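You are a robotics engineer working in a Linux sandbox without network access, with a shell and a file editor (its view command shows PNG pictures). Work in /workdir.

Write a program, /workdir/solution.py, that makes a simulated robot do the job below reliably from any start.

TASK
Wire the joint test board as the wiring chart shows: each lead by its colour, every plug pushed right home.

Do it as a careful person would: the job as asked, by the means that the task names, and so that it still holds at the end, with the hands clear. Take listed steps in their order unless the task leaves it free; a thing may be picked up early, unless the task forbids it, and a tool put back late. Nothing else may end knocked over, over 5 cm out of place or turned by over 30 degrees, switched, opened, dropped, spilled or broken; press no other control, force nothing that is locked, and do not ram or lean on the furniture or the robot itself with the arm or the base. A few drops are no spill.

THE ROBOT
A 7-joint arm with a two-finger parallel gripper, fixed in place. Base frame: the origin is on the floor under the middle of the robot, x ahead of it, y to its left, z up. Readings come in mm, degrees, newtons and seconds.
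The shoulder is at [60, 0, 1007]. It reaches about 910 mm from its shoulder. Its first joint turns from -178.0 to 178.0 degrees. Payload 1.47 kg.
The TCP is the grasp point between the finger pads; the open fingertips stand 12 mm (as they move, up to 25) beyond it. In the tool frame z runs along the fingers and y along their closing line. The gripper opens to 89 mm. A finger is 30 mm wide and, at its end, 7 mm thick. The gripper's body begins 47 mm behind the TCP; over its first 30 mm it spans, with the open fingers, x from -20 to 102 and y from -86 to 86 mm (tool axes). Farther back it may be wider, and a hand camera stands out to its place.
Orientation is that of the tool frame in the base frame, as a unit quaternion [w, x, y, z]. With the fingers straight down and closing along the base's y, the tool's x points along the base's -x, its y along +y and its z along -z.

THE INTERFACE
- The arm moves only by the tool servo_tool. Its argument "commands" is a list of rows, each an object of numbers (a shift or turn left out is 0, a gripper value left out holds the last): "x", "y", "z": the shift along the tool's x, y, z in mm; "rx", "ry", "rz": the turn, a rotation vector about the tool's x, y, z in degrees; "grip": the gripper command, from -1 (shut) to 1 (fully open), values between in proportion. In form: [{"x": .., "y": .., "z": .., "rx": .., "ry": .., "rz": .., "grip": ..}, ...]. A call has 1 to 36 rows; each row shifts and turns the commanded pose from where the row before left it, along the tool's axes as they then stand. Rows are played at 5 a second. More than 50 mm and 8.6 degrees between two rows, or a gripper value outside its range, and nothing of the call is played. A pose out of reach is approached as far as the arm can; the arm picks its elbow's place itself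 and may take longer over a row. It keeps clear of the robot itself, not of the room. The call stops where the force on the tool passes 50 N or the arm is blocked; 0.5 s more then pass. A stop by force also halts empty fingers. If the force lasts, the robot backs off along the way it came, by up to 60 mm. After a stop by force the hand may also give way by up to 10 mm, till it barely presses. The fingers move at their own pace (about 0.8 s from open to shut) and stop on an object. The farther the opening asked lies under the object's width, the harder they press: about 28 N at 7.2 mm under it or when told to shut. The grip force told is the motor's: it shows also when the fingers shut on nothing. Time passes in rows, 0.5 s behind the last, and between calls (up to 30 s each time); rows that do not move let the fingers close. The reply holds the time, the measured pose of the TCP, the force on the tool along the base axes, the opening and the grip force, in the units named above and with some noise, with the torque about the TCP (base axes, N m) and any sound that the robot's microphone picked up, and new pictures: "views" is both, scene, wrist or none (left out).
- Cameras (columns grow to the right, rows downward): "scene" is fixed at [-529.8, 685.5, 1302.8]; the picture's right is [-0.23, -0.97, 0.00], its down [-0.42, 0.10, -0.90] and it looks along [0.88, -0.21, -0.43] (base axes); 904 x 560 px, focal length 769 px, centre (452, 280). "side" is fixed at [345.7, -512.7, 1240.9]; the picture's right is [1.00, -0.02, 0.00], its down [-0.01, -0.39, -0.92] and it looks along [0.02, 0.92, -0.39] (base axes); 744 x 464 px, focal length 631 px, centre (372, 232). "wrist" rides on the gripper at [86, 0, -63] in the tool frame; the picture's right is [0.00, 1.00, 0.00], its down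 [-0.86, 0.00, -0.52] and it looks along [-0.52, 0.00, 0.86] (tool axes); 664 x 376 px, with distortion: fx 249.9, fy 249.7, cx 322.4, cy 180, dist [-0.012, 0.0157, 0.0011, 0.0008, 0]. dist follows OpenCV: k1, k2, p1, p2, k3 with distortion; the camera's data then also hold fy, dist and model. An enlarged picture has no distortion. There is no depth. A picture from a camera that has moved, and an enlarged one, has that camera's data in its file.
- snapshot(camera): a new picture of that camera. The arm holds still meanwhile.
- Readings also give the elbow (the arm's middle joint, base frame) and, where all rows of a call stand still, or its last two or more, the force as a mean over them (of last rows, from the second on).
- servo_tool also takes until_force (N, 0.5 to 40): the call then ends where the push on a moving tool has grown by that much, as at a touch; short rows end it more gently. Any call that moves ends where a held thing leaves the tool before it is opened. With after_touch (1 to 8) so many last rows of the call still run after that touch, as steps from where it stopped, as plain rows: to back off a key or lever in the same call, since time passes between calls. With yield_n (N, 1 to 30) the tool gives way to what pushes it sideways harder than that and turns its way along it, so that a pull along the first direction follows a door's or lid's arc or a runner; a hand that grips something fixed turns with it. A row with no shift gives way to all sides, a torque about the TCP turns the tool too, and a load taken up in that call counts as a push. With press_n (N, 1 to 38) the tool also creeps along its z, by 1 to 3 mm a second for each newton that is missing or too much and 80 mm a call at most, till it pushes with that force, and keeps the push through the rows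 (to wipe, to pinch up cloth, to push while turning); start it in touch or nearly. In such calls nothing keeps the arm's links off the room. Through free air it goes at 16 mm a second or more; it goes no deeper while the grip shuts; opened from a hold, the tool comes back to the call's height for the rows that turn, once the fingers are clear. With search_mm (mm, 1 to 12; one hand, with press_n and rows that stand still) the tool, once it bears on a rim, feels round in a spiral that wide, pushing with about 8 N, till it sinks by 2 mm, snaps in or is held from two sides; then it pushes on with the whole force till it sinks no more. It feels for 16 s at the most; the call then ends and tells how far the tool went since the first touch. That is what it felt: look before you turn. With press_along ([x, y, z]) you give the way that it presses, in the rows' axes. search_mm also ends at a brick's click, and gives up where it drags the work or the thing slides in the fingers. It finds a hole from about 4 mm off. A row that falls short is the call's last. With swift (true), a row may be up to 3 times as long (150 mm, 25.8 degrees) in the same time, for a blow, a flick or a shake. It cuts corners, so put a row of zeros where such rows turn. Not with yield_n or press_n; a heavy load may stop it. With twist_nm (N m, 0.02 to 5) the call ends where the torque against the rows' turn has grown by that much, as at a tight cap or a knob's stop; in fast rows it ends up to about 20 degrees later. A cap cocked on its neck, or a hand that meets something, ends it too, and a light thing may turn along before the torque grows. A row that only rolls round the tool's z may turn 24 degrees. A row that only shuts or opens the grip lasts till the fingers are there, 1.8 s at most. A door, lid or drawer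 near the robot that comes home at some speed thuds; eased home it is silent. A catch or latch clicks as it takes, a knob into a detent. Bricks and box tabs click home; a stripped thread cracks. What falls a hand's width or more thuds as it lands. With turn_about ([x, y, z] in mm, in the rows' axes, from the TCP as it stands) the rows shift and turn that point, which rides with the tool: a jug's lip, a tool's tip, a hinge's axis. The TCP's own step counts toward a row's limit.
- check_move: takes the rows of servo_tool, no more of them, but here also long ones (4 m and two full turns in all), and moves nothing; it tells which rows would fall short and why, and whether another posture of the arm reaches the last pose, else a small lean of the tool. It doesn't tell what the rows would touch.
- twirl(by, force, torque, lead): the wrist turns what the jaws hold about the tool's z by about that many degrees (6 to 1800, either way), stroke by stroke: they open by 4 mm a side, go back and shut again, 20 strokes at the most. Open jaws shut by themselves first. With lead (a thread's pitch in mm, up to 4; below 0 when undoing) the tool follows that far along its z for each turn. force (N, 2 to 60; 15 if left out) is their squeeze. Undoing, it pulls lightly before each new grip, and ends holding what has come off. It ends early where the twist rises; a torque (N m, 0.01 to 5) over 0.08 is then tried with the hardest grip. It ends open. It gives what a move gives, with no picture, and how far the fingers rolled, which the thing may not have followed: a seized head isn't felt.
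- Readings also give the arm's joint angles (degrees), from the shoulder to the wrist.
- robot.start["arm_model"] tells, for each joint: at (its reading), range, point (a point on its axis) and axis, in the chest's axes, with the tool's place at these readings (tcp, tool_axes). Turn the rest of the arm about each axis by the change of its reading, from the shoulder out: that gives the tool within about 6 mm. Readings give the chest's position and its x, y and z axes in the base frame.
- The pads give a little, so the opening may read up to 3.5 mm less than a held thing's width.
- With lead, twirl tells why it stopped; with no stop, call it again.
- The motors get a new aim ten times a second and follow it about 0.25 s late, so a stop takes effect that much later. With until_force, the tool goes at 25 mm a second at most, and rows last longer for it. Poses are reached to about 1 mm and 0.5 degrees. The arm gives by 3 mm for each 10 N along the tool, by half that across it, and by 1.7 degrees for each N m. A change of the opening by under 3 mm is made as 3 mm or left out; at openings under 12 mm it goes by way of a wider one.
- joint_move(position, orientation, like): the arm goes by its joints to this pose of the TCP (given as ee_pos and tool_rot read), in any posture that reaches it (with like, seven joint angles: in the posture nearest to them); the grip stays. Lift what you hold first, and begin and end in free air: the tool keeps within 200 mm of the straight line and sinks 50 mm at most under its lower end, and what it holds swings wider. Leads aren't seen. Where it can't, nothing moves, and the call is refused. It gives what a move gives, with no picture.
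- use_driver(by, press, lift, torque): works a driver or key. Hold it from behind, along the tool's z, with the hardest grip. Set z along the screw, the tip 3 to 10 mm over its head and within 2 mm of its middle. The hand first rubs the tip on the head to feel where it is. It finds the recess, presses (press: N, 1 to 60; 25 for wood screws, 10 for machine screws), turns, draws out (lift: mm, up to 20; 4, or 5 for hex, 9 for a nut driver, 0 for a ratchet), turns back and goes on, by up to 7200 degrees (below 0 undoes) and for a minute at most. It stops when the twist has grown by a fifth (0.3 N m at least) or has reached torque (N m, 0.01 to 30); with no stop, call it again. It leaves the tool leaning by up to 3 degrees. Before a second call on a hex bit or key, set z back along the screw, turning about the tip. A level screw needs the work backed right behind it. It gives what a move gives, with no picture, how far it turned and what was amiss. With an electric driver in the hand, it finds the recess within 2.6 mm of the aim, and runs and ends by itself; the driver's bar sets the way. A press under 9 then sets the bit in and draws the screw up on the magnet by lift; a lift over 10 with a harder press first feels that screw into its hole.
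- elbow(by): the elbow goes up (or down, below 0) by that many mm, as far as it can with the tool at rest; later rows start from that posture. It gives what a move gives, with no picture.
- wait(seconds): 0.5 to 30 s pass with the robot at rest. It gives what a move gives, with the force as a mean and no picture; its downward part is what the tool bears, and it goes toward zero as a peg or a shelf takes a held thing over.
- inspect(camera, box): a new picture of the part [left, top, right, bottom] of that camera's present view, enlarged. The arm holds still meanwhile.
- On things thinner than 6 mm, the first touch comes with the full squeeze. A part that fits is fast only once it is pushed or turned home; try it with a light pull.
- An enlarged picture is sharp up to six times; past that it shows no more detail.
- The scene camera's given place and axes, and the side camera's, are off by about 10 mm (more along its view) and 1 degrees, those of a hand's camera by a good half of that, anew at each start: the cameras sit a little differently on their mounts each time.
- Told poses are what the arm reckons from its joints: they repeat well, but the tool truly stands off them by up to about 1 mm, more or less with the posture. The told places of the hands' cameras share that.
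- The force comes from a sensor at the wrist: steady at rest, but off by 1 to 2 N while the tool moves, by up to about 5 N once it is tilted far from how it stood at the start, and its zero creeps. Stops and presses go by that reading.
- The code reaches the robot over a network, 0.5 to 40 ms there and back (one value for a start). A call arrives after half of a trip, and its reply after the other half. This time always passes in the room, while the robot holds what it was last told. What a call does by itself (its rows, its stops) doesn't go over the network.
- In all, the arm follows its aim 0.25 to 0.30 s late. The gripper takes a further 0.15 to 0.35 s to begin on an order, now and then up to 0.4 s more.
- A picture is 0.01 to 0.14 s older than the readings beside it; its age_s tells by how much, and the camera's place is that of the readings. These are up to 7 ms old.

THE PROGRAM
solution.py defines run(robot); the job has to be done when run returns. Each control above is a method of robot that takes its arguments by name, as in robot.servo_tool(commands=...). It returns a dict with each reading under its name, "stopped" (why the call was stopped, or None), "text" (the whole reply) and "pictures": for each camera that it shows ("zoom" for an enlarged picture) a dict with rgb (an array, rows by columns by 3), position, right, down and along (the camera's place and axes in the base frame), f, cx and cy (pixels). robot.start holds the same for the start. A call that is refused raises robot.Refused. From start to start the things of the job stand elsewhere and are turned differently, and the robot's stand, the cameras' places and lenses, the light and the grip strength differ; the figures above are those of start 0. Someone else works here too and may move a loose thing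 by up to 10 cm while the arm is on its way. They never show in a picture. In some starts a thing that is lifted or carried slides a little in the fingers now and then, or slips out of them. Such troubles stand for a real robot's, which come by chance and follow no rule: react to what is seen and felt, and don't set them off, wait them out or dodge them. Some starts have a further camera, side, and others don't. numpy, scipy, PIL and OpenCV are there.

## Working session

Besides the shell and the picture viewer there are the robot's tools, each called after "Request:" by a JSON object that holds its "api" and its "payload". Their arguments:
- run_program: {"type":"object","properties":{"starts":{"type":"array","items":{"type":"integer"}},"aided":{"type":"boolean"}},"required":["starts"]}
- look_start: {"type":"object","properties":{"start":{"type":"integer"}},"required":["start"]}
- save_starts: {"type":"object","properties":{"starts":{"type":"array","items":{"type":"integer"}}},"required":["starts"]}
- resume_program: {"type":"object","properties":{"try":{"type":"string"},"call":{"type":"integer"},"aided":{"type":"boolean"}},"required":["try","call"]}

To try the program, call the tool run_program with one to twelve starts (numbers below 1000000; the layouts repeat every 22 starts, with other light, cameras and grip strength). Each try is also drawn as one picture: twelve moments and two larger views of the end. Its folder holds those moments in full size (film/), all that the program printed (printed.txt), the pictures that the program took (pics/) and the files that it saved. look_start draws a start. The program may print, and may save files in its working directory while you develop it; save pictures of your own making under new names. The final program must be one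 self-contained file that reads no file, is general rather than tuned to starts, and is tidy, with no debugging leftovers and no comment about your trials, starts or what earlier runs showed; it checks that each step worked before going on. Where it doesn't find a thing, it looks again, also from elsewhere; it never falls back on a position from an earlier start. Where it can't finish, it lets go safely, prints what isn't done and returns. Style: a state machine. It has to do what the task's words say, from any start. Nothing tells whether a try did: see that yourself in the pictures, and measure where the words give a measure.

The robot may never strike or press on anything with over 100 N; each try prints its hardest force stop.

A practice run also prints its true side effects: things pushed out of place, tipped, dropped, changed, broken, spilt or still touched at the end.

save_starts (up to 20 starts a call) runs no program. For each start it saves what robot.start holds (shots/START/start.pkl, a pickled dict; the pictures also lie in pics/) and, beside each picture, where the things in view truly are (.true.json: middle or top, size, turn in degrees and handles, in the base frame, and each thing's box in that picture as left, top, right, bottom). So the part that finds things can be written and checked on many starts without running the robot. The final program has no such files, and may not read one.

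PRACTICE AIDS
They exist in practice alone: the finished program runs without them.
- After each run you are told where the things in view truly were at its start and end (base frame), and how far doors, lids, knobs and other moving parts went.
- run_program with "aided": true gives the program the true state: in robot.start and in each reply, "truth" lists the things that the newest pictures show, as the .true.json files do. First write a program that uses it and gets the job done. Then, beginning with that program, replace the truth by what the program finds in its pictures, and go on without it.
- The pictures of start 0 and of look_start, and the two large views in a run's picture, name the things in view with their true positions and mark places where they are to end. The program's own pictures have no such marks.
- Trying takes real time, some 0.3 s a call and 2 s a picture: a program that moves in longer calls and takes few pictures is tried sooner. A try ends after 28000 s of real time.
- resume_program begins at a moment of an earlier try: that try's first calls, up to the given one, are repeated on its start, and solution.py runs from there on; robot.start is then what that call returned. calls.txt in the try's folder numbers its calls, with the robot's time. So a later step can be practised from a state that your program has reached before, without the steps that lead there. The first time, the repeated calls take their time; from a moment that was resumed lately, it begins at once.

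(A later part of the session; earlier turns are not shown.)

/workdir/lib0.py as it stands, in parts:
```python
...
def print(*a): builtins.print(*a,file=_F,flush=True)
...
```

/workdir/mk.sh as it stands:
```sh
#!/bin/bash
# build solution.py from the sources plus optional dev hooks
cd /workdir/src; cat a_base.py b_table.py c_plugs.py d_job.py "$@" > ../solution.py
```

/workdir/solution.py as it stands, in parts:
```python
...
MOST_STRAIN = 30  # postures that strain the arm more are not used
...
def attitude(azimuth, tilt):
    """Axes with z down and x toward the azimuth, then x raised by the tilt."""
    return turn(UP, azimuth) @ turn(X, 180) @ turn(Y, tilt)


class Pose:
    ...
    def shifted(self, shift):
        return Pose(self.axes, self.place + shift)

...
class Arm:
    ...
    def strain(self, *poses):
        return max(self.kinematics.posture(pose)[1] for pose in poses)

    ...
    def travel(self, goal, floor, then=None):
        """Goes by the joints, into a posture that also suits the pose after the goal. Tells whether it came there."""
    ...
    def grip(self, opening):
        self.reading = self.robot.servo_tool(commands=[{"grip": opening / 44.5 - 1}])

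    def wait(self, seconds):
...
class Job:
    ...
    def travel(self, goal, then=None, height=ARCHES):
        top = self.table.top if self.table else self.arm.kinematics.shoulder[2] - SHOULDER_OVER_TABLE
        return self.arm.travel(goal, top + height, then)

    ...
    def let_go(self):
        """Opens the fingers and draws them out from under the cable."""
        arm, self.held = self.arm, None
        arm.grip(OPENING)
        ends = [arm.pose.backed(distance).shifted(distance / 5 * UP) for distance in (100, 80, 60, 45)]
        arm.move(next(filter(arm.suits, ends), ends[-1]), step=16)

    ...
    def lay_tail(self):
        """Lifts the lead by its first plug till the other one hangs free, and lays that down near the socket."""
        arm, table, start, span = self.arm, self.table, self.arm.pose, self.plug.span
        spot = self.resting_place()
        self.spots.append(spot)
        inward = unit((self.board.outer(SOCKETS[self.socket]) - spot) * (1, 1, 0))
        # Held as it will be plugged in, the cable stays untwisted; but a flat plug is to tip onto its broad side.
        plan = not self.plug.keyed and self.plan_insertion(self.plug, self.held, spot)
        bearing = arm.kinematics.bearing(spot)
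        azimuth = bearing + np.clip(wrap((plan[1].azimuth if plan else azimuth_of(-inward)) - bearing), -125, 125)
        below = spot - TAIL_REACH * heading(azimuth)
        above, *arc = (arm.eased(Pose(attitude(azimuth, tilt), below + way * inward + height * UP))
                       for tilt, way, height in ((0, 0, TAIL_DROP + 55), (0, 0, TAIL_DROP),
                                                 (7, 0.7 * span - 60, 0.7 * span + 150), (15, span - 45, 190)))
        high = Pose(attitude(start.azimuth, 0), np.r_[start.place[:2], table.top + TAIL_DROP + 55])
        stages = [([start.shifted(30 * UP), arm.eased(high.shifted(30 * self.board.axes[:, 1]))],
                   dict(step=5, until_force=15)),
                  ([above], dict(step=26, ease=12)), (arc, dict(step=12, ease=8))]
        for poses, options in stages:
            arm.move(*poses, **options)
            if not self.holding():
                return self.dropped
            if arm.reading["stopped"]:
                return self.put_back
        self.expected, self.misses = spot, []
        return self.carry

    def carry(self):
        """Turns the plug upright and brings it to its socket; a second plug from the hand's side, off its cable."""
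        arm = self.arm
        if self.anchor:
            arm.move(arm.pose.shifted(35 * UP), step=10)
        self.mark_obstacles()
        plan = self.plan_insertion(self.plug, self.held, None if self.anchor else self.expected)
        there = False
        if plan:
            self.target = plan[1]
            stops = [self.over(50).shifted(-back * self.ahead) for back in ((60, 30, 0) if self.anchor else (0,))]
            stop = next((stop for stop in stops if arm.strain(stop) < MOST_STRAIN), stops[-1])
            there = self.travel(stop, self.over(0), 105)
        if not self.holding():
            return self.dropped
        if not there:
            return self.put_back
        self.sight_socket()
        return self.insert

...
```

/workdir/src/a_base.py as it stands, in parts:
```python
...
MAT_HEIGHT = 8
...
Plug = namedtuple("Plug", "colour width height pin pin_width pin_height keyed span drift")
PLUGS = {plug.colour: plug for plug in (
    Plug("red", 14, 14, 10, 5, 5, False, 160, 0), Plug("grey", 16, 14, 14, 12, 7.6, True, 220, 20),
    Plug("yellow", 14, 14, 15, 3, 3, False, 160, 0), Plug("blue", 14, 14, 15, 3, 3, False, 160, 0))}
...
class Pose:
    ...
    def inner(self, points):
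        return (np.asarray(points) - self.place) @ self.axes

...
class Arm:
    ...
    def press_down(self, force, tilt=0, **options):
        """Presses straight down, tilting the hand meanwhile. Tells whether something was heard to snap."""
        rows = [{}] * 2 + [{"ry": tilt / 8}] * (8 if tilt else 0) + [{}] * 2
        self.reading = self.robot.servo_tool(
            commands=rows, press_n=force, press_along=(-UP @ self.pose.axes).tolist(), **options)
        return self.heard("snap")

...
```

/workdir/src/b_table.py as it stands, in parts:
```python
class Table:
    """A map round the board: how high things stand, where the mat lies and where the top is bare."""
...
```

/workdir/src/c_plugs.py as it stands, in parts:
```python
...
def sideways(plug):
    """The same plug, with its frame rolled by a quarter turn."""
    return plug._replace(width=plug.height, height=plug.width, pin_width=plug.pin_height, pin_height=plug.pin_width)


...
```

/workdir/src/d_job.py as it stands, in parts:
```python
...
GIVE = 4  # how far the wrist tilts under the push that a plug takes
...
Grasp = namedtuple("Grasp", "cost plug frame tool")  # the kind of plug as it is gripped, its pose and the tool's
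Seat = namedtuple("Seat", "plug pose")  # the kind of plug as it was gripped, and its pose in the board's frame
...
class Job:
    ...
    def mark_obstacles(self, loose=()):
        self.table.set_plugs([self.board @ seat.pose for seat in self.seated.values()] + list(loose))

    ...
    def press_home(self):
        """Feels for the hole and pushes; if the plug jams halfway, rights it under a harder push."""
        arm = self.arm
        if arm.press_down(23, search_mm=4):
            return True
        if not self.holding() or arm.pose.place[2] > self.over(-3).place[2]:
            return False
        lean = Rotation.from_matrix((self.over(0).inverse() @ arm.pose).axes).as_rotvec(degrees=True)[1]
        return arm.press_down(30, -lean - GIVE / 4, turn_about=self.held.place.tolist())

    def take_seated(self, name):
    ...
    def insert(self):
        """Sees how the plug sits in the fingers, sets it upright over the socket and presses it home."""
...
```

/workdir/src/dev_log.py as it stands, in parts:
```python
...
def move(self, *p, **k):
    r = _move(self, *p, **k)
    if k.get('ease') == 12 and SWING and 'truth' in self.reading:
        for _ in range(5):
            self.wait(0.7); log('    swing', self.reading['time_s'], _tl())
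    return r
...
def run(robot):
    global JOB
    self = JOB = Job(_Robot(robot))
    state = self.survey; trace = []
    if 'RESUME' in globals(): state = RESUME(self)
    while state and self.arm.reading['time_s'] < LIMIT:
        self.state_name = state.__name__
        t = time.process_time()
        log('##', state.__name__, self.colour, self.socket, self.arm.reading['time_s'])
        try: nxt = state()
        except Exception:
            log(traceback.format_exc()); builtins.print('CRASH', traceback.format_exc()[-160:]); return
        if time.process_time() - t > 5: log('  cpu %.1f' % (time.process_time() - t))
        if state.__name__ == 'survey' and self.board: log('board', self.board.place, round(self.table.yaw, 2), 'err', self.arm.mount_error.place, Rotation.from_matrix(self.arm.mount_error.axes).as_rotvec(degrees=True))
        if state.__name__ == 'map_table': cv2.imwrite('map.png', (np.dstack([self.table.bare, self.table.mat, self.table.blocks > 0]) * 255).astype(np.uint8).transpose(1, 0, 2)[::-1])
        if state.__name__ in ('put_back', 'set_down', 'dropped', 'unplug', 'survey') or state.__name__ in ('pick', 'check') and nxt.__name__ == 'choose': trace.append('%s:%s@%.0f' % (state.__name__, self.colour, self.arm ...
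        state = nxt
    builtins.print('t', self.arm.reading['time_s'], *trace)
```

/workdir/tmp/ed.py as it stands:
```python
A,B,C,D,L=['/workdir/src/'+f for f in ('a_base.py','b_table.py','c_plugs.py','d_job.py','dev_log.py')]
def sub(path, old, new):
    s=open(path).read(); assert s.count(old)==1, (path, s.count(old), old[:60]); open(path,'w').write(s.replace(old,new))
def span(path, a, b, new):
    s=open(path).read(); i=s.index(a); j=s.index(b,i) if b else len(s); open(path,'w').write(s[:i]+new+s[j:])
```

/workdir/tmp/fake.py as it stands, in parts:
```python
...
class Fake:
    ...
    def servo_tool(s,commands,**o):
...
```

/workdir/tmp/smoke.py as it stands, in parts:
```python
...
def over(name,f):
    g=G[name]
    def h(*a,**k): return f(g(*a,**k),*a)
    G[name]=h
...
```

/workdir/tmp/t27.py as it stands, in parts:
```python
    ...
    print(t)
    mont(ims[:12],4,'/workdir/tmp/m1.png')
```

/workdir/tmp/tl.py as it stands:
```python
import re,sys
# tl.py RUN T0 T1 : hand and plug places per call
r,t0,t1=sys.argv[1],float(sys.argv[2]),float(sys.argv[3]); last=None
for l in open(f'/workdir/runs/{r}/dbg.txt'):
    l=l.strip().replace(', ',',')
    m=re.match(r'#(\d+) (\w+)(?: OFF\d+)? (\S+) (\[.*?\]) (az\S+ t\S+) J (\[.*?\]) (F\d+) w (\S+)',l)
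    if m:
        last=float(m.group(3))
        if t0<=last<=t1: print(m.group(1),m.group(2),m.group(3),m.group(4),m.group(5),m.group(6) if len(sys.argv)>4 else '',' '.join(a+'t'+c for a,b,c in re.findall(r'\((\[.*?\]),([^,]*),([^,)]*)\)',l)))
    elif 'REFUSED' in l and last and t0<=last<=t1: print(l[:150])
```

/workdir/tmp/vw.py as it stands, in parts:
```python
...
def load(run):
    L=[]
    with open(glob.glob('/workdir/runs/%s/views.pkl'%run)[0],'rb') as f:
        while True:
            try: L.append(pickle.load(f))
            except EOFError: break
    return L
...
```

View /workdir/runs/017_start3/film.png

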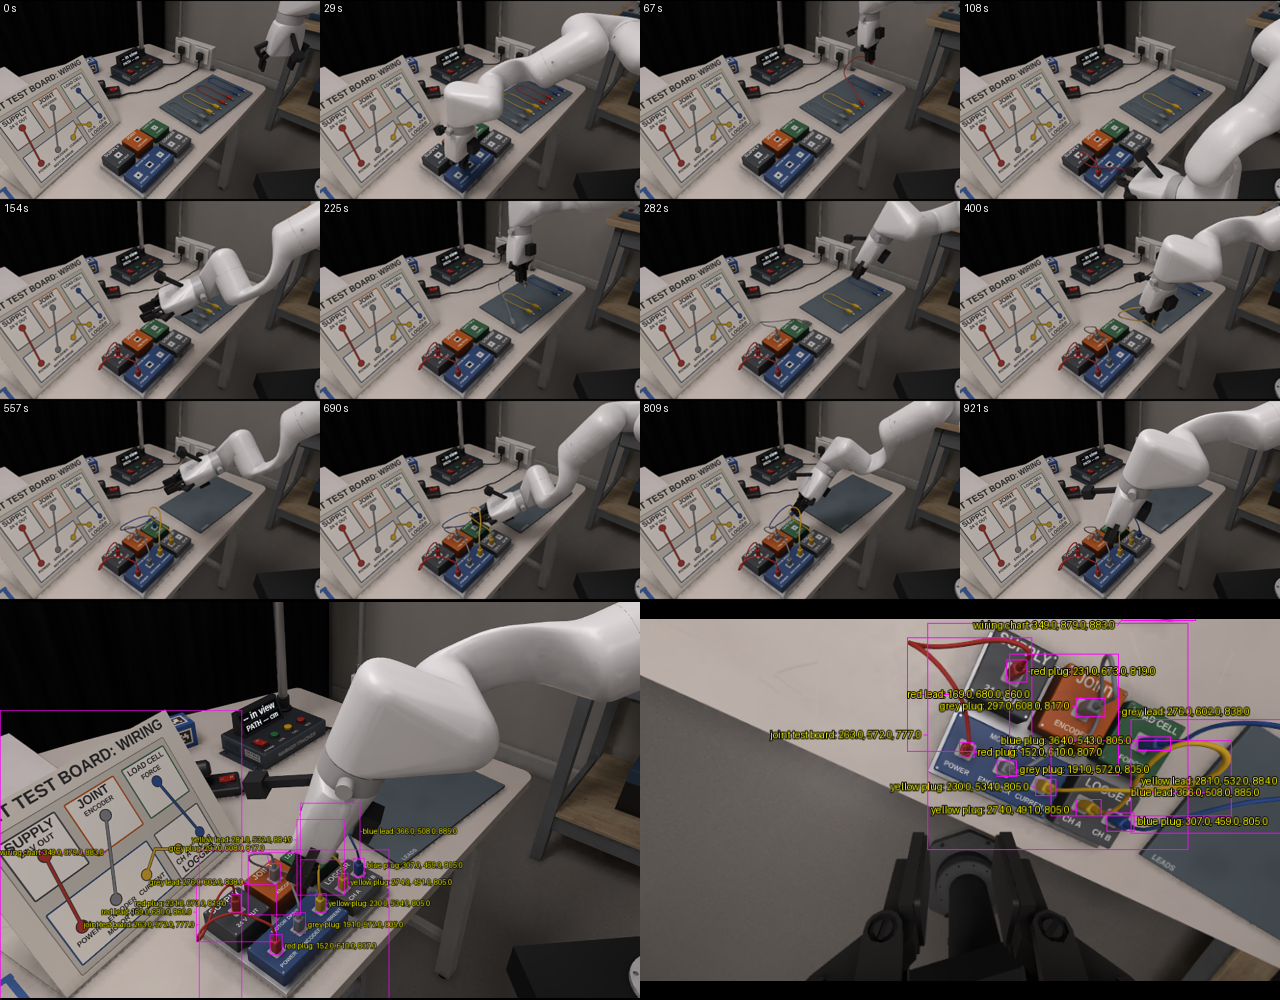

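```bash
cd /workdir && cat src/dev_truth.py | cut -c1-200; grep -l RESUME -r runs/*/solution.py | head; grep -n "def RESUME" -r runs/*/solution.py | head; ls runs | tr '\n' ' '; head -5 runs/017_start3/calls.txt | cut -c1-200; sed -n 267,272p runs/017_start3/calls.txt | cut -c1-200; cat tmp/smoke.py | head -60
```

```text
# ---- DEV truth in place of the plug perception
def _pose_of(t, pin):
    R = attitude(t['yaw'] + 90, 90 - t['tilt'])
    return Pose(R, np.array(t['centre']) - R[:, 0] * (18 - pin / 2))
def _find(self, place, span):
    self.arm.reading = self.robot.servo_tool(commands=[{}], views='wrist')
    out = []
    for t in _truth(self.colour):
        p = _pose_of(t, PLUGS[self.colour].pin)
        if all(np.linalg.norm((self.board @ s).place - p.place) > 12 for s in self.seated.values()):
            low = self.table.height_over(p.outer(corners((0, 26, -7, 7, -7, 7)))).min()
            out.append(p.shifted(UP * max(0, min(1, -low))))
    return out
def _confirm(self, view):
    c = [p for p in _find(self, None, None) if np.linalg.norm(p.place - self.plug.place) < 15]
    return c[0] if c else None
def _board(self):
    self.arm.look(self.board.outer([0, 0, 45]), 380)
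    t = min(_truth(self.colour), key=lambda t: np.linalg.norm(t['centre'] - self.arm.pose.place))
    pose = self.arm.pose @ self.held
    d = (90 - t['tilt']) - np.degrees(np.arcsin(pose.axes[2, 0]))
    theta = np.degrees(np.arcsin(-self.held.axes[2, 0])) + (d if abs(d) > 1 else 0)
    R = turn(Y, theta); c = self.arm.pose.inner(t['centre']) * (1, 0, 1)
    new = Pose(R, c - R[:, 0] * (18 - PLUGS[self.colour].pin / 2))
    log('held', self.held.place, '->', new.place, 'dtheta %.1f' % d)
    self.held = new
    return True
Job.find_plugs = _find
Job.confirm_plug = _confirm
Job.board_in_place = _board
Job.measure_held = lambda self, view: self.held
runs/013_start0/solution.py
runs/013_start12/solution.py
runs/013_start15/solution.py
runs/013_start18/solution.py
runs/013_start2/solution.py
runs/013_start21/solution.py
runs/014_start0/solution.py
runs/014_start12/solution.py
runs/014_start15/solution.py
runs/014_start18/solution.py
003_start0 004_start0 005_start0 006_start0 007_start0 008_start0 009_start0 010_start1 010_start12 010_start3 010_start4 010_start5 010_start6 010_start7 010_start9 011_start0 012_start0 012_start12 012_start2 012_start21 013_start0 013_start12 013_start15 013_start18 013_start2 013_start21 014_start0 014_start12 014_start15 014_start18 014_start2 014_start21 015_start0 015_start12 015_start14 015_start15 015_start18 015_start2 015_start21 015_start3 016_start0 016_start14 016_start2 016_start21 017_start15 017_start18 017_start2 017_start3 1 0.1 s snapshot
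2 2.0 s servo_tool
3 3.9 s joint_move
4 5.5 s joint_move
5 7.1 s joint_move
267 488.5 s inspect
268 490.8 s servo_tool
269 492.2 s servo_tool
270 500.6 s servo_tool
271 507.8 s servo_tool
272 512.6 s servo_tool
import sys,os,random; sys.argv=sys.argv[:1]+['q']+sys.argv[1:1]; N=int(os.environ.get('N',0)); random.seed(int(os.environ.get('SEED',0)))
from fake import *
os.chdir('/tmp'); open('dbg.txt','w'); open('views.pkl','w')
G={}; src=open('/workdir/solution.py').read(); exec(src,G)
R=Fake(N); pic=R.start['pictures']['wrist']; T=truths(N); R.state=''
mount=R.p.inverse()@View(pic).pose
def inspect(camera,box):
    assert box[2]>box[0] and box[3]>box[1] and min(box)>=0,box
    c=R.p@mount; return {'pictures':{'zoom':dict(pic,position=c.place,right=c.axes[:,0],down=c.axes[:,1],along=c.axes[:,2])}}
R.inspect=inspect; r0=R.reply
def reply(text=''):
    if 'snap' in text and random.random()<0.3: text=''
    if R.inhand and random.random()<0.01: R.inhand=0; R.w=0 if R.w<20 else R.w
    return dict(r0(text),wrist_force=[0,0,0])
R.reply=reply
b=spot_board(View(R.start['pictures']['scene']),R.k.shoulder).shifted(heading(45)*25); GP=G['Pose']; b=GP(b.axes,b.place)
def over(name,f):
    g=G[name]
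    def h(*a,**k): return f(g(*a,**k),*a)
    G[name]=h
over('spot_board',lambda r,*a:b)
over('find_plates',lambda r,v,bd,names,reach:{n:v.project(b.outer(SOCKETS[n])) for n in names} if random.random()<0.9 else {})
def fp(r,views,table,place,span):
    job=G['JOB']; table.bare[:]=b.outer(table.cells)@heading(45)>b.place@heading(45)-195
    if random.random()<0.35: return []
    if job.anchor:
        sp=job.spots[-1] if job.spots else b.outer([0,-150,0])
        p=GP(attitude(azimuth_of(b.outer(SOCKETS[job.anchor])-sp),20),sp+UP*16); return [G['Fit'](.9,p,[.9,.9])]
    return [G['Fit'](.9,GP(*(lambda p:(p.axes,p.place))(tpose(t,10))),[.9,.9]) for t in T if t['name']==job.colour+' plug'][:2]
over('find_plugs',fp)
def far(r,v,g): R.inhand=G['JOB'].grasp.plug.width if G['JOB'].grasp else 0; return G['Fit'](.9,g,[.9])
over('fit_any_roll',far); over('fit_held',lambda r,v,g:G['Fit'](.9,g,[.9])); over('looks_home',lambda r,*a:random.random()<0.8)
G['run'](R)
```

```bash
cd /workdir && cat > src/dev_resume.py <<'EOF'

# ---- DEV resume: /workdir/tmp/resume.json = {"time": [run, state, stop-after-n-states]}
import json, re
_run = run
def run(robot):
    global RESUME, LIMIT
    cfg = json.load(open('/workdir/tmp/resume.json'))
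    t = robot.start['time_s']; name, state, secs = cfg[min(cfg, key=lambda k: abs(float(k) - t))]
    LIMIT = t + secs
    first = pickle.load(open('/workdir/shots/%d/start.pkl' % (int(name.split('start')[1]) % 22), 'rb'))
    L = []
    with open('/workdir/runs/%s/views.pkl' % name, 'rb') as f:
        while True:
            try: L.append(pickle.load(f))
            except EOFError: break
    d = [v for v in L if v['time'] <= t + 0.5][-1]; nx = [v for v in L if v['time'] > t + 0.5][0]
    class R:
        start = first; Refused = robot.Refused
        def __getattr__(s, n): return getattr(robot, n)
    def RESUME(j):
        j.arm.reading = robot.start; j.arm.mount_error = Pose(*d['err']); j.arm.gain = d['gain']
        j.board = Pose(*d['board']); j.table = Table(j.board)
        m = cv2.imread('/workdir/runs/%s/map.png' % name)[::-1].transpose(1, 0, 2) > 0
        j.table.bare, j.table.mat = m[..., 0].copy(), m[..., 1].copy(); j.table.ground = np.maximum(j.table.blocks, j.table.mat * MAT_HEIGHT)
        j.seated = {k: Seat(Plug(*p[:len(Plug._fields)]), Pose(*q)) for k, (p, q) in nx['seated'].items()}
        j.colour, j.socket = d['colour'], d['socket']; j.mark_obstacles()
        if state != 'choose':
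            j.plug = Plug(*nx['kind'][:len(Plug._fields)]); j.plug = PLUGS[j.colour] if j.plug.width == PLUGS[j.colour].width else sideways(PLUGS[j.colour])
            j.held = Pose(*nx['held']); j.grasp = Grasp(0, j.plug, j.arm.pose @ j.held, j.arm.pose)
        return getattr(j, state)
    _run(R())
EOF
ls shots | tr '\n' ' '; grep -n "grip" runs/017_start2/dbg.txt | awk '$4>460 && $4<500' | cut -c1-120; python3 - <<'EOF'
import sys; sys.path.insert(0,'/workdir/tmp')
from ed import *
sub(D,'''        return arm.press_down(30, -lean - GIVE / 4, turn_about=self.held.place.tolist())
''','''        return arm.press_down(30, -lean - GIVE / 4, turn_about=self.held.place.tolist())
''')
EOF
grep -n -A6 "nosnap\|press" runs/017_start15/dbg.txt | awk 'NR>8 && NR<24' | cut -c1-260
```

```text
0 1 10 11 12 13 14 15 16 17 18 19 2 20 21 3 4 5 6 7 8 9 348:    #265 grip 473.7 [452, -150, 230] az69 t20 J [39, 2, -25, 120, 8, 40, -18] F0 w 32.0  [([492, -86, 15], -44.0, 90
362:    #274 grip 485.5 [490, -73, 38] az87 t-16 J [20, 58, 0, 57, -8, 80, -23] F0 w 14.0  [([490, -86, 15], -45.0, 90),
174:    #137 press 221.9 [-75, 31, 86] az136 t67 J [86, 19, -4, 134, 152, 42, -166] F6 w 13.9 ['the tool went since the first touch: [0.9, -2.4, -3.8]'] [([-106, -50, 57], -20.0, 1), ([-94, 49, 73], 12.0, 3)]
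175:    #138 press 224.9 [-76, 32, 81] az136 t67 J [85, 20, -4, 133, 152, 42, -166] F32 w 13.9 ['heard: snap'] [([-106, -50, 57], -20.0, 1), ([-94, 50, 69], 12.0, 1)]
176-    #139 grip 225.8 [-76, 32, 79] az137 t66 J [85, 20, -4, 133, 151, 42, -165] F3 w 30.7 ['stops so far: 1, the hardest at 50 N', 'stopped in row 1: the force on the tool passed its limit at 50 N (the readings are from after the stop); the c'] [([-106, -50
177-    #140 move 227.8 [-9, -32, 138] az137 t66 J [82, -3, -5, 151, 142, 39, -160] F0 w 14.5 ['stops so far: 1, the hardest at 50 N'] [([-106, -50, 57], -20.0, 1), ([-94, 50, 69], 12.0, 1)]
178-## choose red 24 V OUT 227.8
179-## find grey JOINT ENCODER 227.8
180-    #141 leg 229.0 [-10, -32, 230] az136 t67 J [88, -17, -7, 148, 133, 23, -147] F0 w 14.5 ['stops so far: 1, the hardest at 50 N'] [([191, -80, 15], -48.0, 90), ([237, -90, 15], -48.0, 90)]
181-    #142 leg 230.7 [53, -50, 236] az141 t55 J [62, -22, -2, 152, 86, 47, -99] F0 w 14.5 ['stops so far: 1, the hardest at 50 N'] [([191, -80, 15], -48.0, 90), ([237, -90, 15], -48.0, 90)]
--
224:    #173 press 306.1 [-1, 24, 83] az90 t65 J [84, 15, 6, 140, -133, 47, 158] F1 w 15.9 ['the tool went since the first touch: [-1.1, -0.9, -9.6]', 'heard: snap', 'stops so far: 1, the hardest at 50 N', 'stopped in row 4: it sank and bears again, or is held
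225-    #174 grip 307.3 [-1, 24, 83] az90 t65 J [84, 15, 6, 140, -133, 47, 158] F0 w 31.9 ['stops so far: 1, the hardest at 50 N'] [([250, 89, 16], 61.0, 86), ([-1, 49, 67], -36.0, 1)]
226-    #175 move 309.3 [-2, -67, 145] az90 t65 J [87, -8, 12, 155, -117, 44, 149] F1 w 31.9 ['stops so far: 1, the hardest at 50 N'] [([250, 89, 16], 61.0, 86), ([-1, 49, 67], -36.0, 1)]
227-## choose grey JOINT ENCODER 309.3
228-## find grey DRIVE ENCODER 309.3
229-    #176 leg 310.5 [-2, -67, 229] az90 t66 J [86, -22, 10, 154, -104, 35, 130] F0 w 31.9 ['stops so far: 1, the hardest at 50 N'] [([250, 89, 16], 61.0, 86), ([-1, 49, 67], -36.0, 1)]
```

```bash
cd /workdir && cp -r src tmp/src_017 && python3 - <<'EOF'
import sys; sys.path.insert(0,'/workdir/tmp')
from ed import *
sub(A,'''        self.reading = self.robot.servo_tool(commands=[{"grip": opening / 44.5 - 1}])
''','''        for _ in range(3):  # a stop by force halts the fingers
            self.reading = self.robot.servo_tool(commands=[{"grip": opening / 44.5 - 1}])
            if not self.reading["stopped"]:
                break
''')
sub(D,'''        """Opens the fingers and draws them out from under the cable."""
        arm, self.held = self.arm, None
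''','''        """Eases any push, opens the fingers and draws them out from under the cable."""
        arm, self.held = self.arm, None
        if arm.reading["wrist_force"][2] > 14:
            arm.press_down(5)
''')
sub(D,'''        high = Pose(attitude(start.azimuth, 0), np.r_[''','''        if not self.plug.keyed: arc = arc[:2]
        high = Pose(attitude(start.azimuth, 0), np.r_[''')
sub(D,'''            stops = [self.over(50).shifted(-back * self.ahead) for back in ((60, 30, 0) if self.anchor else (0,))]
            stop = next((stop for stop in stops if arm.strain(stop) < MOST_STRAIN), stops[-1])
            there = self.travel(stop, self.over(0), 105)
''','''            stops = [self.over(50).shifted(-back * self.ahead) for back in ((60, 30, 0) if self.anchor else (0,))]
            taut = not (self.anchor or self.plug.keyed or self.presses)
            if taut: stops = [self.over(115), self.over(90)] + stops
            stop = next((stop for stop in stops if arm.strain(stop) < MOST_STRAIN), stops[-1])
            there = self.travel(stop, self.over(0), 105)
            if taut: there = there and arm.move(self.over(80), step=8) and arm.move(self.over(50), step=8)
''')
EOF
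echo '{"492.2": ["017_start3","lay_tail",150], "422.1": ["017_start18","lay_tail",150], "485.5": ["017_start2","lay_tail",150]}' > tmp/resume.json
python3 - <<'EOF'
import re
s=open('/workdir/src/dev_resume.py').read()
s=s.replace("    LIMIT = t + secs\n","    LIMIT = t + secs\n")
open('/workdir/src/dev_resume.py','w').write(s)
s=open('/workdir/src/dev_log.py').read()
s=s.replace("        state = nxt\n","        state = nxt\n        if 'RESUME' in globals() and STOP(self, state): break\n")
open('/workdir/src/dev_log.py','w').write(s)
open('/workdir/src/dev_resume.py','a').write('''def STOP(j, state): return state and state.__name__ in ('unplug', 'pick', 'check') and j.anchor and STOP_AT_PICK
STOP_AT_PICK = True
''')
EOF
./mk.sh dev_log.py && cd tmp && SEED=1 N=0 python3 smoke.py; cd ..; ./mk.sh dev_log.py dev_resume.py; python3 -c "import ast;ast.parse(open('solution.py').read())"
```

```text
t 543.9999999999918 survey:None@26 dropped:grey@159 check:yellow@491 check:red@515 check:grey@539
```

Request:
{"api": "resume_program", "payload": {"try": "017_start3", "call": 269, "aided": true}}

```text
start 3: the program ran to its end; ended at 551 s after 26 calls; force stops 0; side effects: none; picture: runs/018_start3/film.png
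truly, at the start (base frame, mm): red lead middle [619.0, 275.0, 761.0]; red plug middle [530.0, 233.0, 765.0], turned -51.0 degrees; red plug middle [560.0, 196.0, 765.0], turned -51.0 degrees; grey lead middle [501.0, 421.0, 761.0]; grey plug middle [410.0, 378.0, 765.0], turned -51.0 degrees; grey plug middle [440.0, 340.0, 765.0], turned -51.0 degrees; yellow lead middle [560.0, 347.0, 761.0]; yellow plug middle [469.0, 304.0, 765.0], turned -51.0 degrees; yellow plug middle [499.0, 267.0, 765.0], turned -51.0 degrees; blue lead middle [679.0, 202.0, 761.0]; blue plug middle [587.0, 159.0, 765.0], turned -51.0 degrees; blue plug middle [617.0, 121.0, 765.0], turned -51.0 degrees; kitting board middle [566.0, 292.0, 754.0], turned -51.0 degrees
truly, at the end (base frame, mm): red lead middle [169.0, 680.0, 860.0]; red plug middle [231.0, 673.0, 819.0], turned -89.0 degrees; red plug middle [152.0, 610.0, 807.0], turned -44.0 degrees; grey lead middle [276.0, 603.0, 838.0]; grey plug middle [191.0, 572.0, 805.0], turned 135.0 degrees; grey plug middle [297.0, 608.0, 817.0], turned -44.0 degrees; yellow lead middle [281.0, 532.0, 884.0]; yellow plug middle [275.0, 491.0, 805.0], turned -59.0 degrees; yellow plug middle [230.0, 535.0, 805.0], turned -46.0 degrees; blue lead middle [368.0, 619.0, 809.0]; blue plug middle [364.0, 543.0, 805.0], turned 2.0 degrees; blue plug middle [440.0, 559.0, 757.0], turned 58.0 degrees; kitting board middle [566.0, 292.0, 754.0], turned -51.0 degrees; violet test lamp cord middle [721.0, 463.0, 756.0]; violet test lamp plug middle [848.0, 269.0, 825.0], turned -135.0 degrees; log key middle [809.0, 598.0, 798.0], slid to -0.0 (shut 0.0, open 5.0)
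truly, parts that move: test lamp switch turns from -7 (shut) to 7 (open) degrees: 7 at the start, 7 to 7 on the way, 7 at the end; log key slides from 0 (shut) to 5 (open) mm: -0 at the start, -0 to -0 on the way, -0 at the end
t 550.6
```

```bash
cd /workdir/tmp && python3 tl.py 018_start3 490 540 | cut -c1-120; python3 sm.py 018_start3; ls ../runs/018_start3/film
```

```text
1 move 500.7 [521,-44,217] az83 t-9  [522,-51,190]t72 [581,-83,19]t67
2 move 507.8 [522,-28,381] az83 t11  [524,-26,353]t51 [546,32,79]t7
3 move 512.6 [292,40,380] az135 t8  [295,44,352]t58 [263,100,71]t6
4 move 518.4 [241,30,262] az135 t7  [241,30,234]t59 [241,99,24]t53
5 leg 520.2 [175,32,233] az151 t42  [159,38,210]t26 [219,100,23]t55
6 leg 522.0 [108,35,202] az135 t60  [92,51,185]t9 [49,127,23]t24
8 move 524.9 [109,35,167] az135 t60  [92,51,150]t9 [48,129,21]t34
9 move 526.3 [109,35,138] az135 t60  [92,51,121]t9 [59,128,17]t51
11 move 528.4 [107,35,107] az135 t60  [92,51,90]t9 [96,121,11]t67
13 move 532.3 [111,33,88] az135 t67  [94,51,74]t1 [106,118,11]t68
14 press 535.8 [112,33,67] az136 t70  [94,49,55]t0 [138,114,7]t90
15 grip 537.0 [112,33,67] az136 t70  [94,49,55]t0 [138,114,7]t90
16 move 539.0 [180,-33,122] az136 t70  [94,49,55]t0 [138,114,7]t90
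== 018_start3
spot[250,83] land(241,99,24)t53 S:[ 0. -0. 0.] sw45 H0.96/21 SNAP
539 blu CHB F[0.96 [136,113,6]L-5;0.87 [89,48,52]L90]
00_0s.png
01_23s.png
02_47s.png
03_74s.png
04_101s.png
05_128s.png
06_173s.png
07_225s.png
08_282s.png
09_357s.png
10_444s.png
11_551s.png
```

```bash
cd /workdir/tmp && for r in 013_start0 013_start12 013_start15 013_start18 013_start2 013_start21 014_start0 014_start12 014_start15 014_start18 014_start2 014_start21 015_start0 015_start12 015_start14 015_start15 015_start18 015_start2 015_start21 015_start3 016_start0 016_start14 016_start2 016_start21; do python3 sm.py $r 2>/dev/null | grep -E "^==| blu " | grep -v CHECK | sed -E 's/^([0-9]+ blu FORC) .*spot/\1 spot/; s/S:\[[^]]*\] //g; s/ H[0-9.\/]+//g; s/\+[0-9] //g' | cut -c1-150; done | grep -B1 blu | grep -v "^--" | head -90; grep -n "azimuth = " ../runs/01[3456]_start0/solution.py | cut -c1-220
```

```text
== 014_start12
766 blu CHB REF F[0.99 [555,158,17]L1;0.95 [512,139,15]L2] (c5 th28 d-0.0 w14.4) spot[274,-60] land(281,-72,14)t65 S:None SURVEY
867 blu CHB F[0.90 [501,130,16]L2;0.87 [526,135,20]L21] (c18 th28 d1.5 w14.1) spot[262,22] land(257,-3,24)t60 S:None SURVEY
== 014_start15
598 blu CHB REF <pop> F[0.95 [519,-158,16]L2;0.95 [472,-148,15]L2] (c5 th28 d1.5 w14.5) spot[268,-98] land(253,-104,26)t54 S:None SURVEY
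694 blu CHB F[0.95 [476,-145,17]L10;0.61 [536,-57,15]L8] (c5 th28 d6.0 w13.9) spot[274,-48] land(280,-33,23)t63 S:None SURVEY
790 blu CHB F[0.94 [481,-142,15]L3;0.90 [446,-25,16]L0] (c9 th28 d-0.0 w13.9) spot[222,-172] land(232,-108,22)t64 sw75
892 blu CHB F[0.95 [401,-62,16]L-1;0.93 [482,-136,19]L1] (c10 th28 d-0.0 w13.9) spot[266,4] land(273,-12,17)t90 sw60 nosnap nosnap nosnap nosnap SNAP
1000 blu FORC F[0.97 [211,4,16]L-7] (c26 th16 d1.5 w13.9) S:None SURVEY <thud>
1073 blu FORC F[0.93 [213,-3,17]L-7] (c34 th11 d-1.5 w13.9) S:None SURVEY
1149 blu FORC F[0.83 [172,16,9]L12;0.58 [105,-52,50]L-7] LOST(c7 th28 d3.0)
1171 blu FORC F[0.85 [173,16,9]L11] LOST(c22 th28 d1.5)
1194 blu FORC F[0.85 [173,16,9]L11;0.84 [110,-51,55]L89] (c21 th20 d0.0 w13.9) S:None SURVEY
== 014_start2
1375 blu CHB F[0.95 [474,-92,15]L2;0.94 [518,-94,17]L1] (c20 th16 d-0.0 w14.0) spot[234,52] land(226,36,23)t70 S:None SURVEY
1477 blu CHB F[0.93 [470,-97,17]L10] (c4 th28 d6.0 w14.0) spot[206,-84] land(209,-53,21)t66 sw-30 nosnap nosnap nosnap
1615 blu CHB F[0.91 [453,27,16]L2;0.91 [484,-93,19]L24] (c2 th28 d6.0 w14.4) spot[244,4] land(239,20,22)t65 sw-30 SNAP
1678 blu FORC F[0.92 [236,18,19]L8] (c10 th28 d4.5 w19.6)
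1703 blu FORC F[0.95 [236,15,20]L7] LOST(c15 th24 d6.0)
1723 blu FORC F[0.95 [235,16,20]L8] (c21 th16 d6.0 w18.0)
1746 blu FORC spot[202,-34] land(184,-4,25)t57 sw-30 nosnap nosnap SNAP
1838 blu FORC F[0.95 [182,-10,18]L11;0.83 [110,-51,54]L88] LOST(c16 th28 d6.0)
1861 blu FORC F[0.95 [207,-34,19]L8] (c11 th28 d6.0 w14.4) S:None SURVEY
1929 blu FORC F[0.94 [212,-33,19]L8;0.77 [110,-51,55]L88] (c18 th28 d6.0 w19.2)
1952 blu FORC F[0.95 [214,-32,20]L7;0.86 [110,-51,55]L88] (c17 th28 d6.0 w14.0) S:None SURVEY
2022 blu FORC F[0.95 [217,-31,20]L10;0.59 [106,-51,51]L-8] (c12 th28 d6.0 w14.4) S:None SURVEY
== 015_start0
531 blu FORC spot[250,80] land(268,65,9)t78 sw45 nosnap SNAP
612 blu CHB F[0.96 [203,85,11]L-15] (c8 th28 d0.0 w14.0) sw30 SNAP
== 015_start12
453 blu FORC spot[252,80] land(257,83,22)t60 sw30 SNAP
529 blu CHB F[0.95 [279,121,16]L1] (c6 th28 d-0.0 w14.1) sw-15 nosnap SNAP
== 015_start15
588 blu FORC spot[252,50] land(259,40,15)t88 sw45 SNAP
670 blu CHB F[0.90 [213,62,15]L-2] (c7 th28 d-0.0 w14.5) sw75 SNAP
== 015_start18
509 blu FORC spot[250,80] land(257,78,12)t75 sw45 SNAP
590 blu CHB F[0.90 [204,90,10]L-17] UNPLUG <pop> spot[280,80] land(273,73,11)t81 sw45 SNAP
676 blu CHB F[0.95 [212,87,8]L-4] LOST(None)
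699 blu CHB F[0.92 [211,88,11]L-23] UNPLUG <pop> spot[238,-18] short short land(170,63,30)t5 sw30 nosnap SNAP
778 blu CHB F[0.87 [148,61,20]L46] UNPLUG <pop> spot[274,64] land(262,55,10)t83 sw30 SNAP
869 blu CHB F[0.84 [223,69,8]L-1] LOST(None)
889 blu CHB F[0.88 [223,69,8]L-6] UNPLUG <pop> spot[304,64]
== 015_start2
747 blu FORC spot[272,50] land(277,52,16)t87 sw45 SNAP
828 blu CHB F[0.92 [215,75,15]L2] (c29 th5 d1.5 w14.0) sw75 nosnap SNAP
== 015_start3
587 blu FORC spot[266,80] land(271,78,17)t82 sw45 SNAP
670 blu CHB F[0.93 [214,89,10]L-0] (c22 th24 d1.5 w14.0) sw-15 SNAP
== 016_start0
428 blu FORC spot[250,83] land(273,61,9)t79 sw45 nosnap nosnap land(195,86,7)t90 sw45 nosnap nosnap land(192,87,7)t90 sw45 nosnap nosnap land(189,87,7
582 blu FORC spot[253,50] short short land(94,51,60)t1 sw45 land(93,51,60)t2 sw45 land(93,50,59)t2 sw45 land(93,50,60)t1 sw45 SET_DOWN SURVEY
703 blu FORC F[0.98 [137,125,10]L1] (c52 th5 d-1.5 w15.2)
725 blu FORC F[0.96 [135,124,10]L0] (c64 th5 d-1.5 w15.2)
750 blu FORC spot[239,115] land(93,52,62)t3 sw60 land(93,51,61)t4 sw60 land(94,50,59)t2 sw60 land(94,50,59)t2 sw60 SET_DOWN SURVEY
874 blu FORC F[] F[] F[0.98 [117,5,54]L2;0.75 [91,55,51]L-34] LOST(c42 th24 d-3.0)
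909 blu FORC spot[250,17] land(94,50,59)t0 sw45 land(94,50,59)t1 sw45 land(94,50,59)t1 sw45 land(94,50,59)t1 sw45
== 016_start14
569 blu FORC spot[253,50] land(252,52,15)t88 sw45 nosnap SNAP
650 blu CHB F[0.88 [158,93,8]L-2] UNPLUG <pop> spot[250,17] short short land(159,102,25)t2 sw30 SNAP
724 blu CHB F[] F[] F[0.78 [155,109,8]L2] UNPLUG <pop> spot[239,-15] short land(170,38,11)t66 sw30 SNAP
821 blu CHB F[] F[0.95 [167,77,8]L1] UNPLUG <pop> spot[253,61] land(237,64,15)t88 sw45 SNAP
912 blu CHB F[0.93 [206,74,10]L1] (c35 th11 d-1.5 w14.1) sw60 nosnap SNAP
== 016_start2
720 blu FORC F[0.95 [538,-88,16]L1;0.94 [491,-86,15]L1] (c21 th11 d6.0 w32.4)
745 blu FORC spot[253,61] land(254,56,15)t88 sw45 SNAP
820 blu CHB F[0.95 [207,76,15]L-4] (c19 th24 d1.5 w14.0) sw45 SNAP
== 016_start21
433 blu FORC spot[239,115] land(237,121,14)t60 sw60 SNAP
511 blu CHB F[0.85 [184,119,8]L-1] (c31 th5 d0.0 w14.0) sw-15 SNAP
../runs/013_start0/solution.py:1106:        azimuth = table.yaw + np.clip(wrap(azimuth_of(-toward) - table.yaw), -30, 15)
../runs/013_start0/solution.py:1107:        azimuth = bearing + np.clip(wrap(azimuth - bearing), -135, 135)
../runs/014_start0/solution.py:1124:        azimuth = table.yaw + np.clip(wrap(azimuth_of(-toward) - table.yaw), -30, 15)
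../runs/014_start0/solution.py:1125:        azimuth = bearing + np.clip(wrap(azimuth - bearing), -135, 135)
../runs/015_start0/solution.py:1132:        azimuth = bearing + np.clip(wrap(table.yaw + max(outward, -20) - bearing), -125, 125)
../runs/016_start0/solution.py:1163:        azimuth = bearing + np.clip(wrap(table.yaw + max(outward, -20) - bearing), -125, 125)
```

```bash
cd /workdir/tmp && cat > t33.py <<'EOF'
import json,glob,numpy as np
for n in range(22):
    T={}
    for f in glob.glob(f'/workdir/shots/{n}/pics/*.true.json')+glob.glob(f'/workdir/shots/{n}/*.true.json'):
        j=json.load(open(f)); j=j if isinstance(j,list) else j.get('things',j)
        for t in j: T[(t['name'],tuple(np.round(t.get('centre',t.get('top',[0])))))]=t
    T=list(T.values())
    if n==0: print([ (t['name'],{k:v for k,v in t.items() if k not in('name','box')}) for t in T if t['name'] in('yellow lead','joint test board','kitting board')])
    b=[t for t in T if t['name']=='joint test board'][0]
    yp=[t for t in T if t['name']=='yellow plug']; yl=[t for t in T if t['name']=='yellow lead'][0]; m=[t for t in T if t['name']=='kitting board'][0]
    c=complex(*b['centre'][:2]); z=lambda t: complex(*t['centre'][:2])
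    rot=np.exp(1j*np.radians(b['yaw']))
    if ((z(m)-c)/rot).real<0: rot=-rot
    if abs(((z(m)-c)/rot).imag)>abs(((z(m)-c)/rot).real): print('??')
    P=sorted([(z(t)-c)/rot for t in yp],key=lambda p:p.real); mid=(z(yl)-c)/rot
    d=mid-np.mean(P); end=P[0]+d/abs(d)*(2*abs(d)+0)
    s=np.linspace(P[0],end,50)
    print(n,'left plug %4.0f %4.0f  far end %4.0f %4.0f'%(P[0].real,P[0].imag,end.real,end.imag),'gap to (250,55): %.0f'%np.abs(s-(250+55j)).min(),' to (245,85): %.0f'%np.abs(s-(245+85j)).min(), 'board dist %.0f'%abs(c-60))
EOF
python3 t33.py
```

```text
[('yellow lead', {'centre': [495.0, 299.0, 761.0], 'corners': [[546.0, 326.0, 760.0], [520.0, 351.0, 760.0], [424.0, 264.0, 765.0], [458.0, 230.0, 765.0]], 'top_z': 765.0}), ('kitting board', {'centre': [505.0, 244.0, 754.0], 'size': [380.0, 230.0, 8.0], 'yaw': -46.0, 'tilt': 0, 'foot_top_z': [750.0, 758.0]})]Traceback (most recent call last):
  File "/workdir/tmp/t33.py", line 9, in <module>
    b=[t for t in T if t['name']=='joint test board'][0]
      ~~~~~~~~~~~~~~~~~~~~~~~~~~~~~~~~~~~~~~~~~~~~~~~^^^
IndexError: list index out of range
```

```bash
cd /workdir/tmp && cat > t33.py <<'EOF'
import json,glob,numpy as np,pickle
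G={}; exec(open('/workdir/src/a_base.py').read(),G)
for n in range(22):
    T={}
    for f in glob.glob(f'/workdir/shots/{n}/pics/*.true.json')+glob.glob(f'/workdir/shots/{n}/*.true.json'):
        j=json.load(open(f)); j=j if isinstance(j,list) else j.get('things',j)
        for t in j: T[(t['name'],tuple(np.round(t.get('centre',t.get('top',[0])))))]=t
    T=list(T.values()); s=pickle.load(open(f'/workdir/shots/{n}/start.pkl','rb')); sh=G['Kinematics'](s).shoulder
    b=G['spot_board'](G['View'](s['pictures']['scene']),sh)
    yl=[t for t in T if t['name']=='yellow lead']
    if not(b and yl): print(n,'-'); continue
    C=b.inner(np.array(yl[0]['corners']))[:,:2]; far=C[np.argsort(C[:,1])[2:]]; near=C[np.argsort(C[:,1])[:2]]
    a,e=near[near[:,0].argmin()],far[far[:,0].argmin()]; S=np.linspace(a,e,50)
    print(n,a.round(),e.round(),'gap (250,55): %.0f'%np.linalg.norm(S-[250,55],axis=1).min(),'(245,85): %.0f'%np.linalg.norm(S-[245,85],axis=1).min(),'shoulder',b.inner(sh)[:2].round())
EOF
python3 t33.py
```

```text
0 [ 292. -133.] [345. -15.] gap (250,55): 117 (245,85): 141 shoulder [  67. -522.]
1 [ 317. -123.] [309.   5.] gap (250,55): 78 (245,85): 103 shoulder [ 308. -542.]
2 [352.  -9.] [352. 119.] gap (250,55): 102 (245,85): 107 shoulder [ 253. -578.]
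3 [355. -29.] [376.  98.] gap (250,55): 117 (245,85): 127 shoulder [ 263. -554.]
4 [361. 119.] [317. 240.] gap (250,55): 128 (245,85): 121 shoulder [ 472. -390.]
5 [384. -77.] [395.  51.] gap (250,55): 145 (245,85): 154 shoulder [ 201. -508.]
6 [345. -41.] [354.  88.] gap (250,55): 102 (245,85): 109 shoulder [ 202. -551.]
7 [341.  19.] [321. 146.] gap (250,55): 85 (245,85): 85 shoulder [ 288. -463.]
8 [291. -94.] [304.  33.] gap (250,55): 59 (245,85): 79 shoulder [ 144. -626.]
9 [351.  -8.] [327. 118.] gap (250,55): 88 (245,85): 87 shoulder [ 339. -440.]
10 [ 281. -126.] [292.   2.] gap (250,55): 68 (245,85): 96 shoulder [ 143. -603.]
11 [288. -91.] [321.  34.] gap (250,55): 74 (245,85): 92 shoulder [  26. -581.]
12 [330.  92.] [277. 209.] gap (250,55): 88 (245,85): 81 shoulder [ 529. -259.]
13 [311. -11.] [320. 117.] gap (250,55): 65 (245,85): 72 shoulder [ 311. -474.]
14 [384.  -5.] [385. 123.] gap (250,55): 135 (245,85): 140 shoulder [ 276. -583.]
15 [272. -23.] [283. 104.] gap (250,55): 28 (245,85): 36 shoulder [ 269. -405.]
16 [ 268. -132.] [308. -10.] gap (250,55): 87 (245,85): 114 shoulder [  38. -581.]
17 [304.   5.] [301. 133.] gap (250,55): 52 (245,85): 57 shoulder [ 243. -527.]
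18 [ 289. -138.] [310. -11.] gap (250,55): 89 (245,85): 116 shoulder [ 195. -649.]
19 [370. -21.] [375. 108.] gap (250,55): 123 (245,85): 129 shoulder [ 316. -566.]
20 [382.  84.] [358. 211.] gap (250,55): 136 (245,85): 135 shoulder [ 420. -444.]
21 [359. -22.] [347. 106.] gap (250,55): 101 (245,85): 104 shoulder [ 492. -477.]
```

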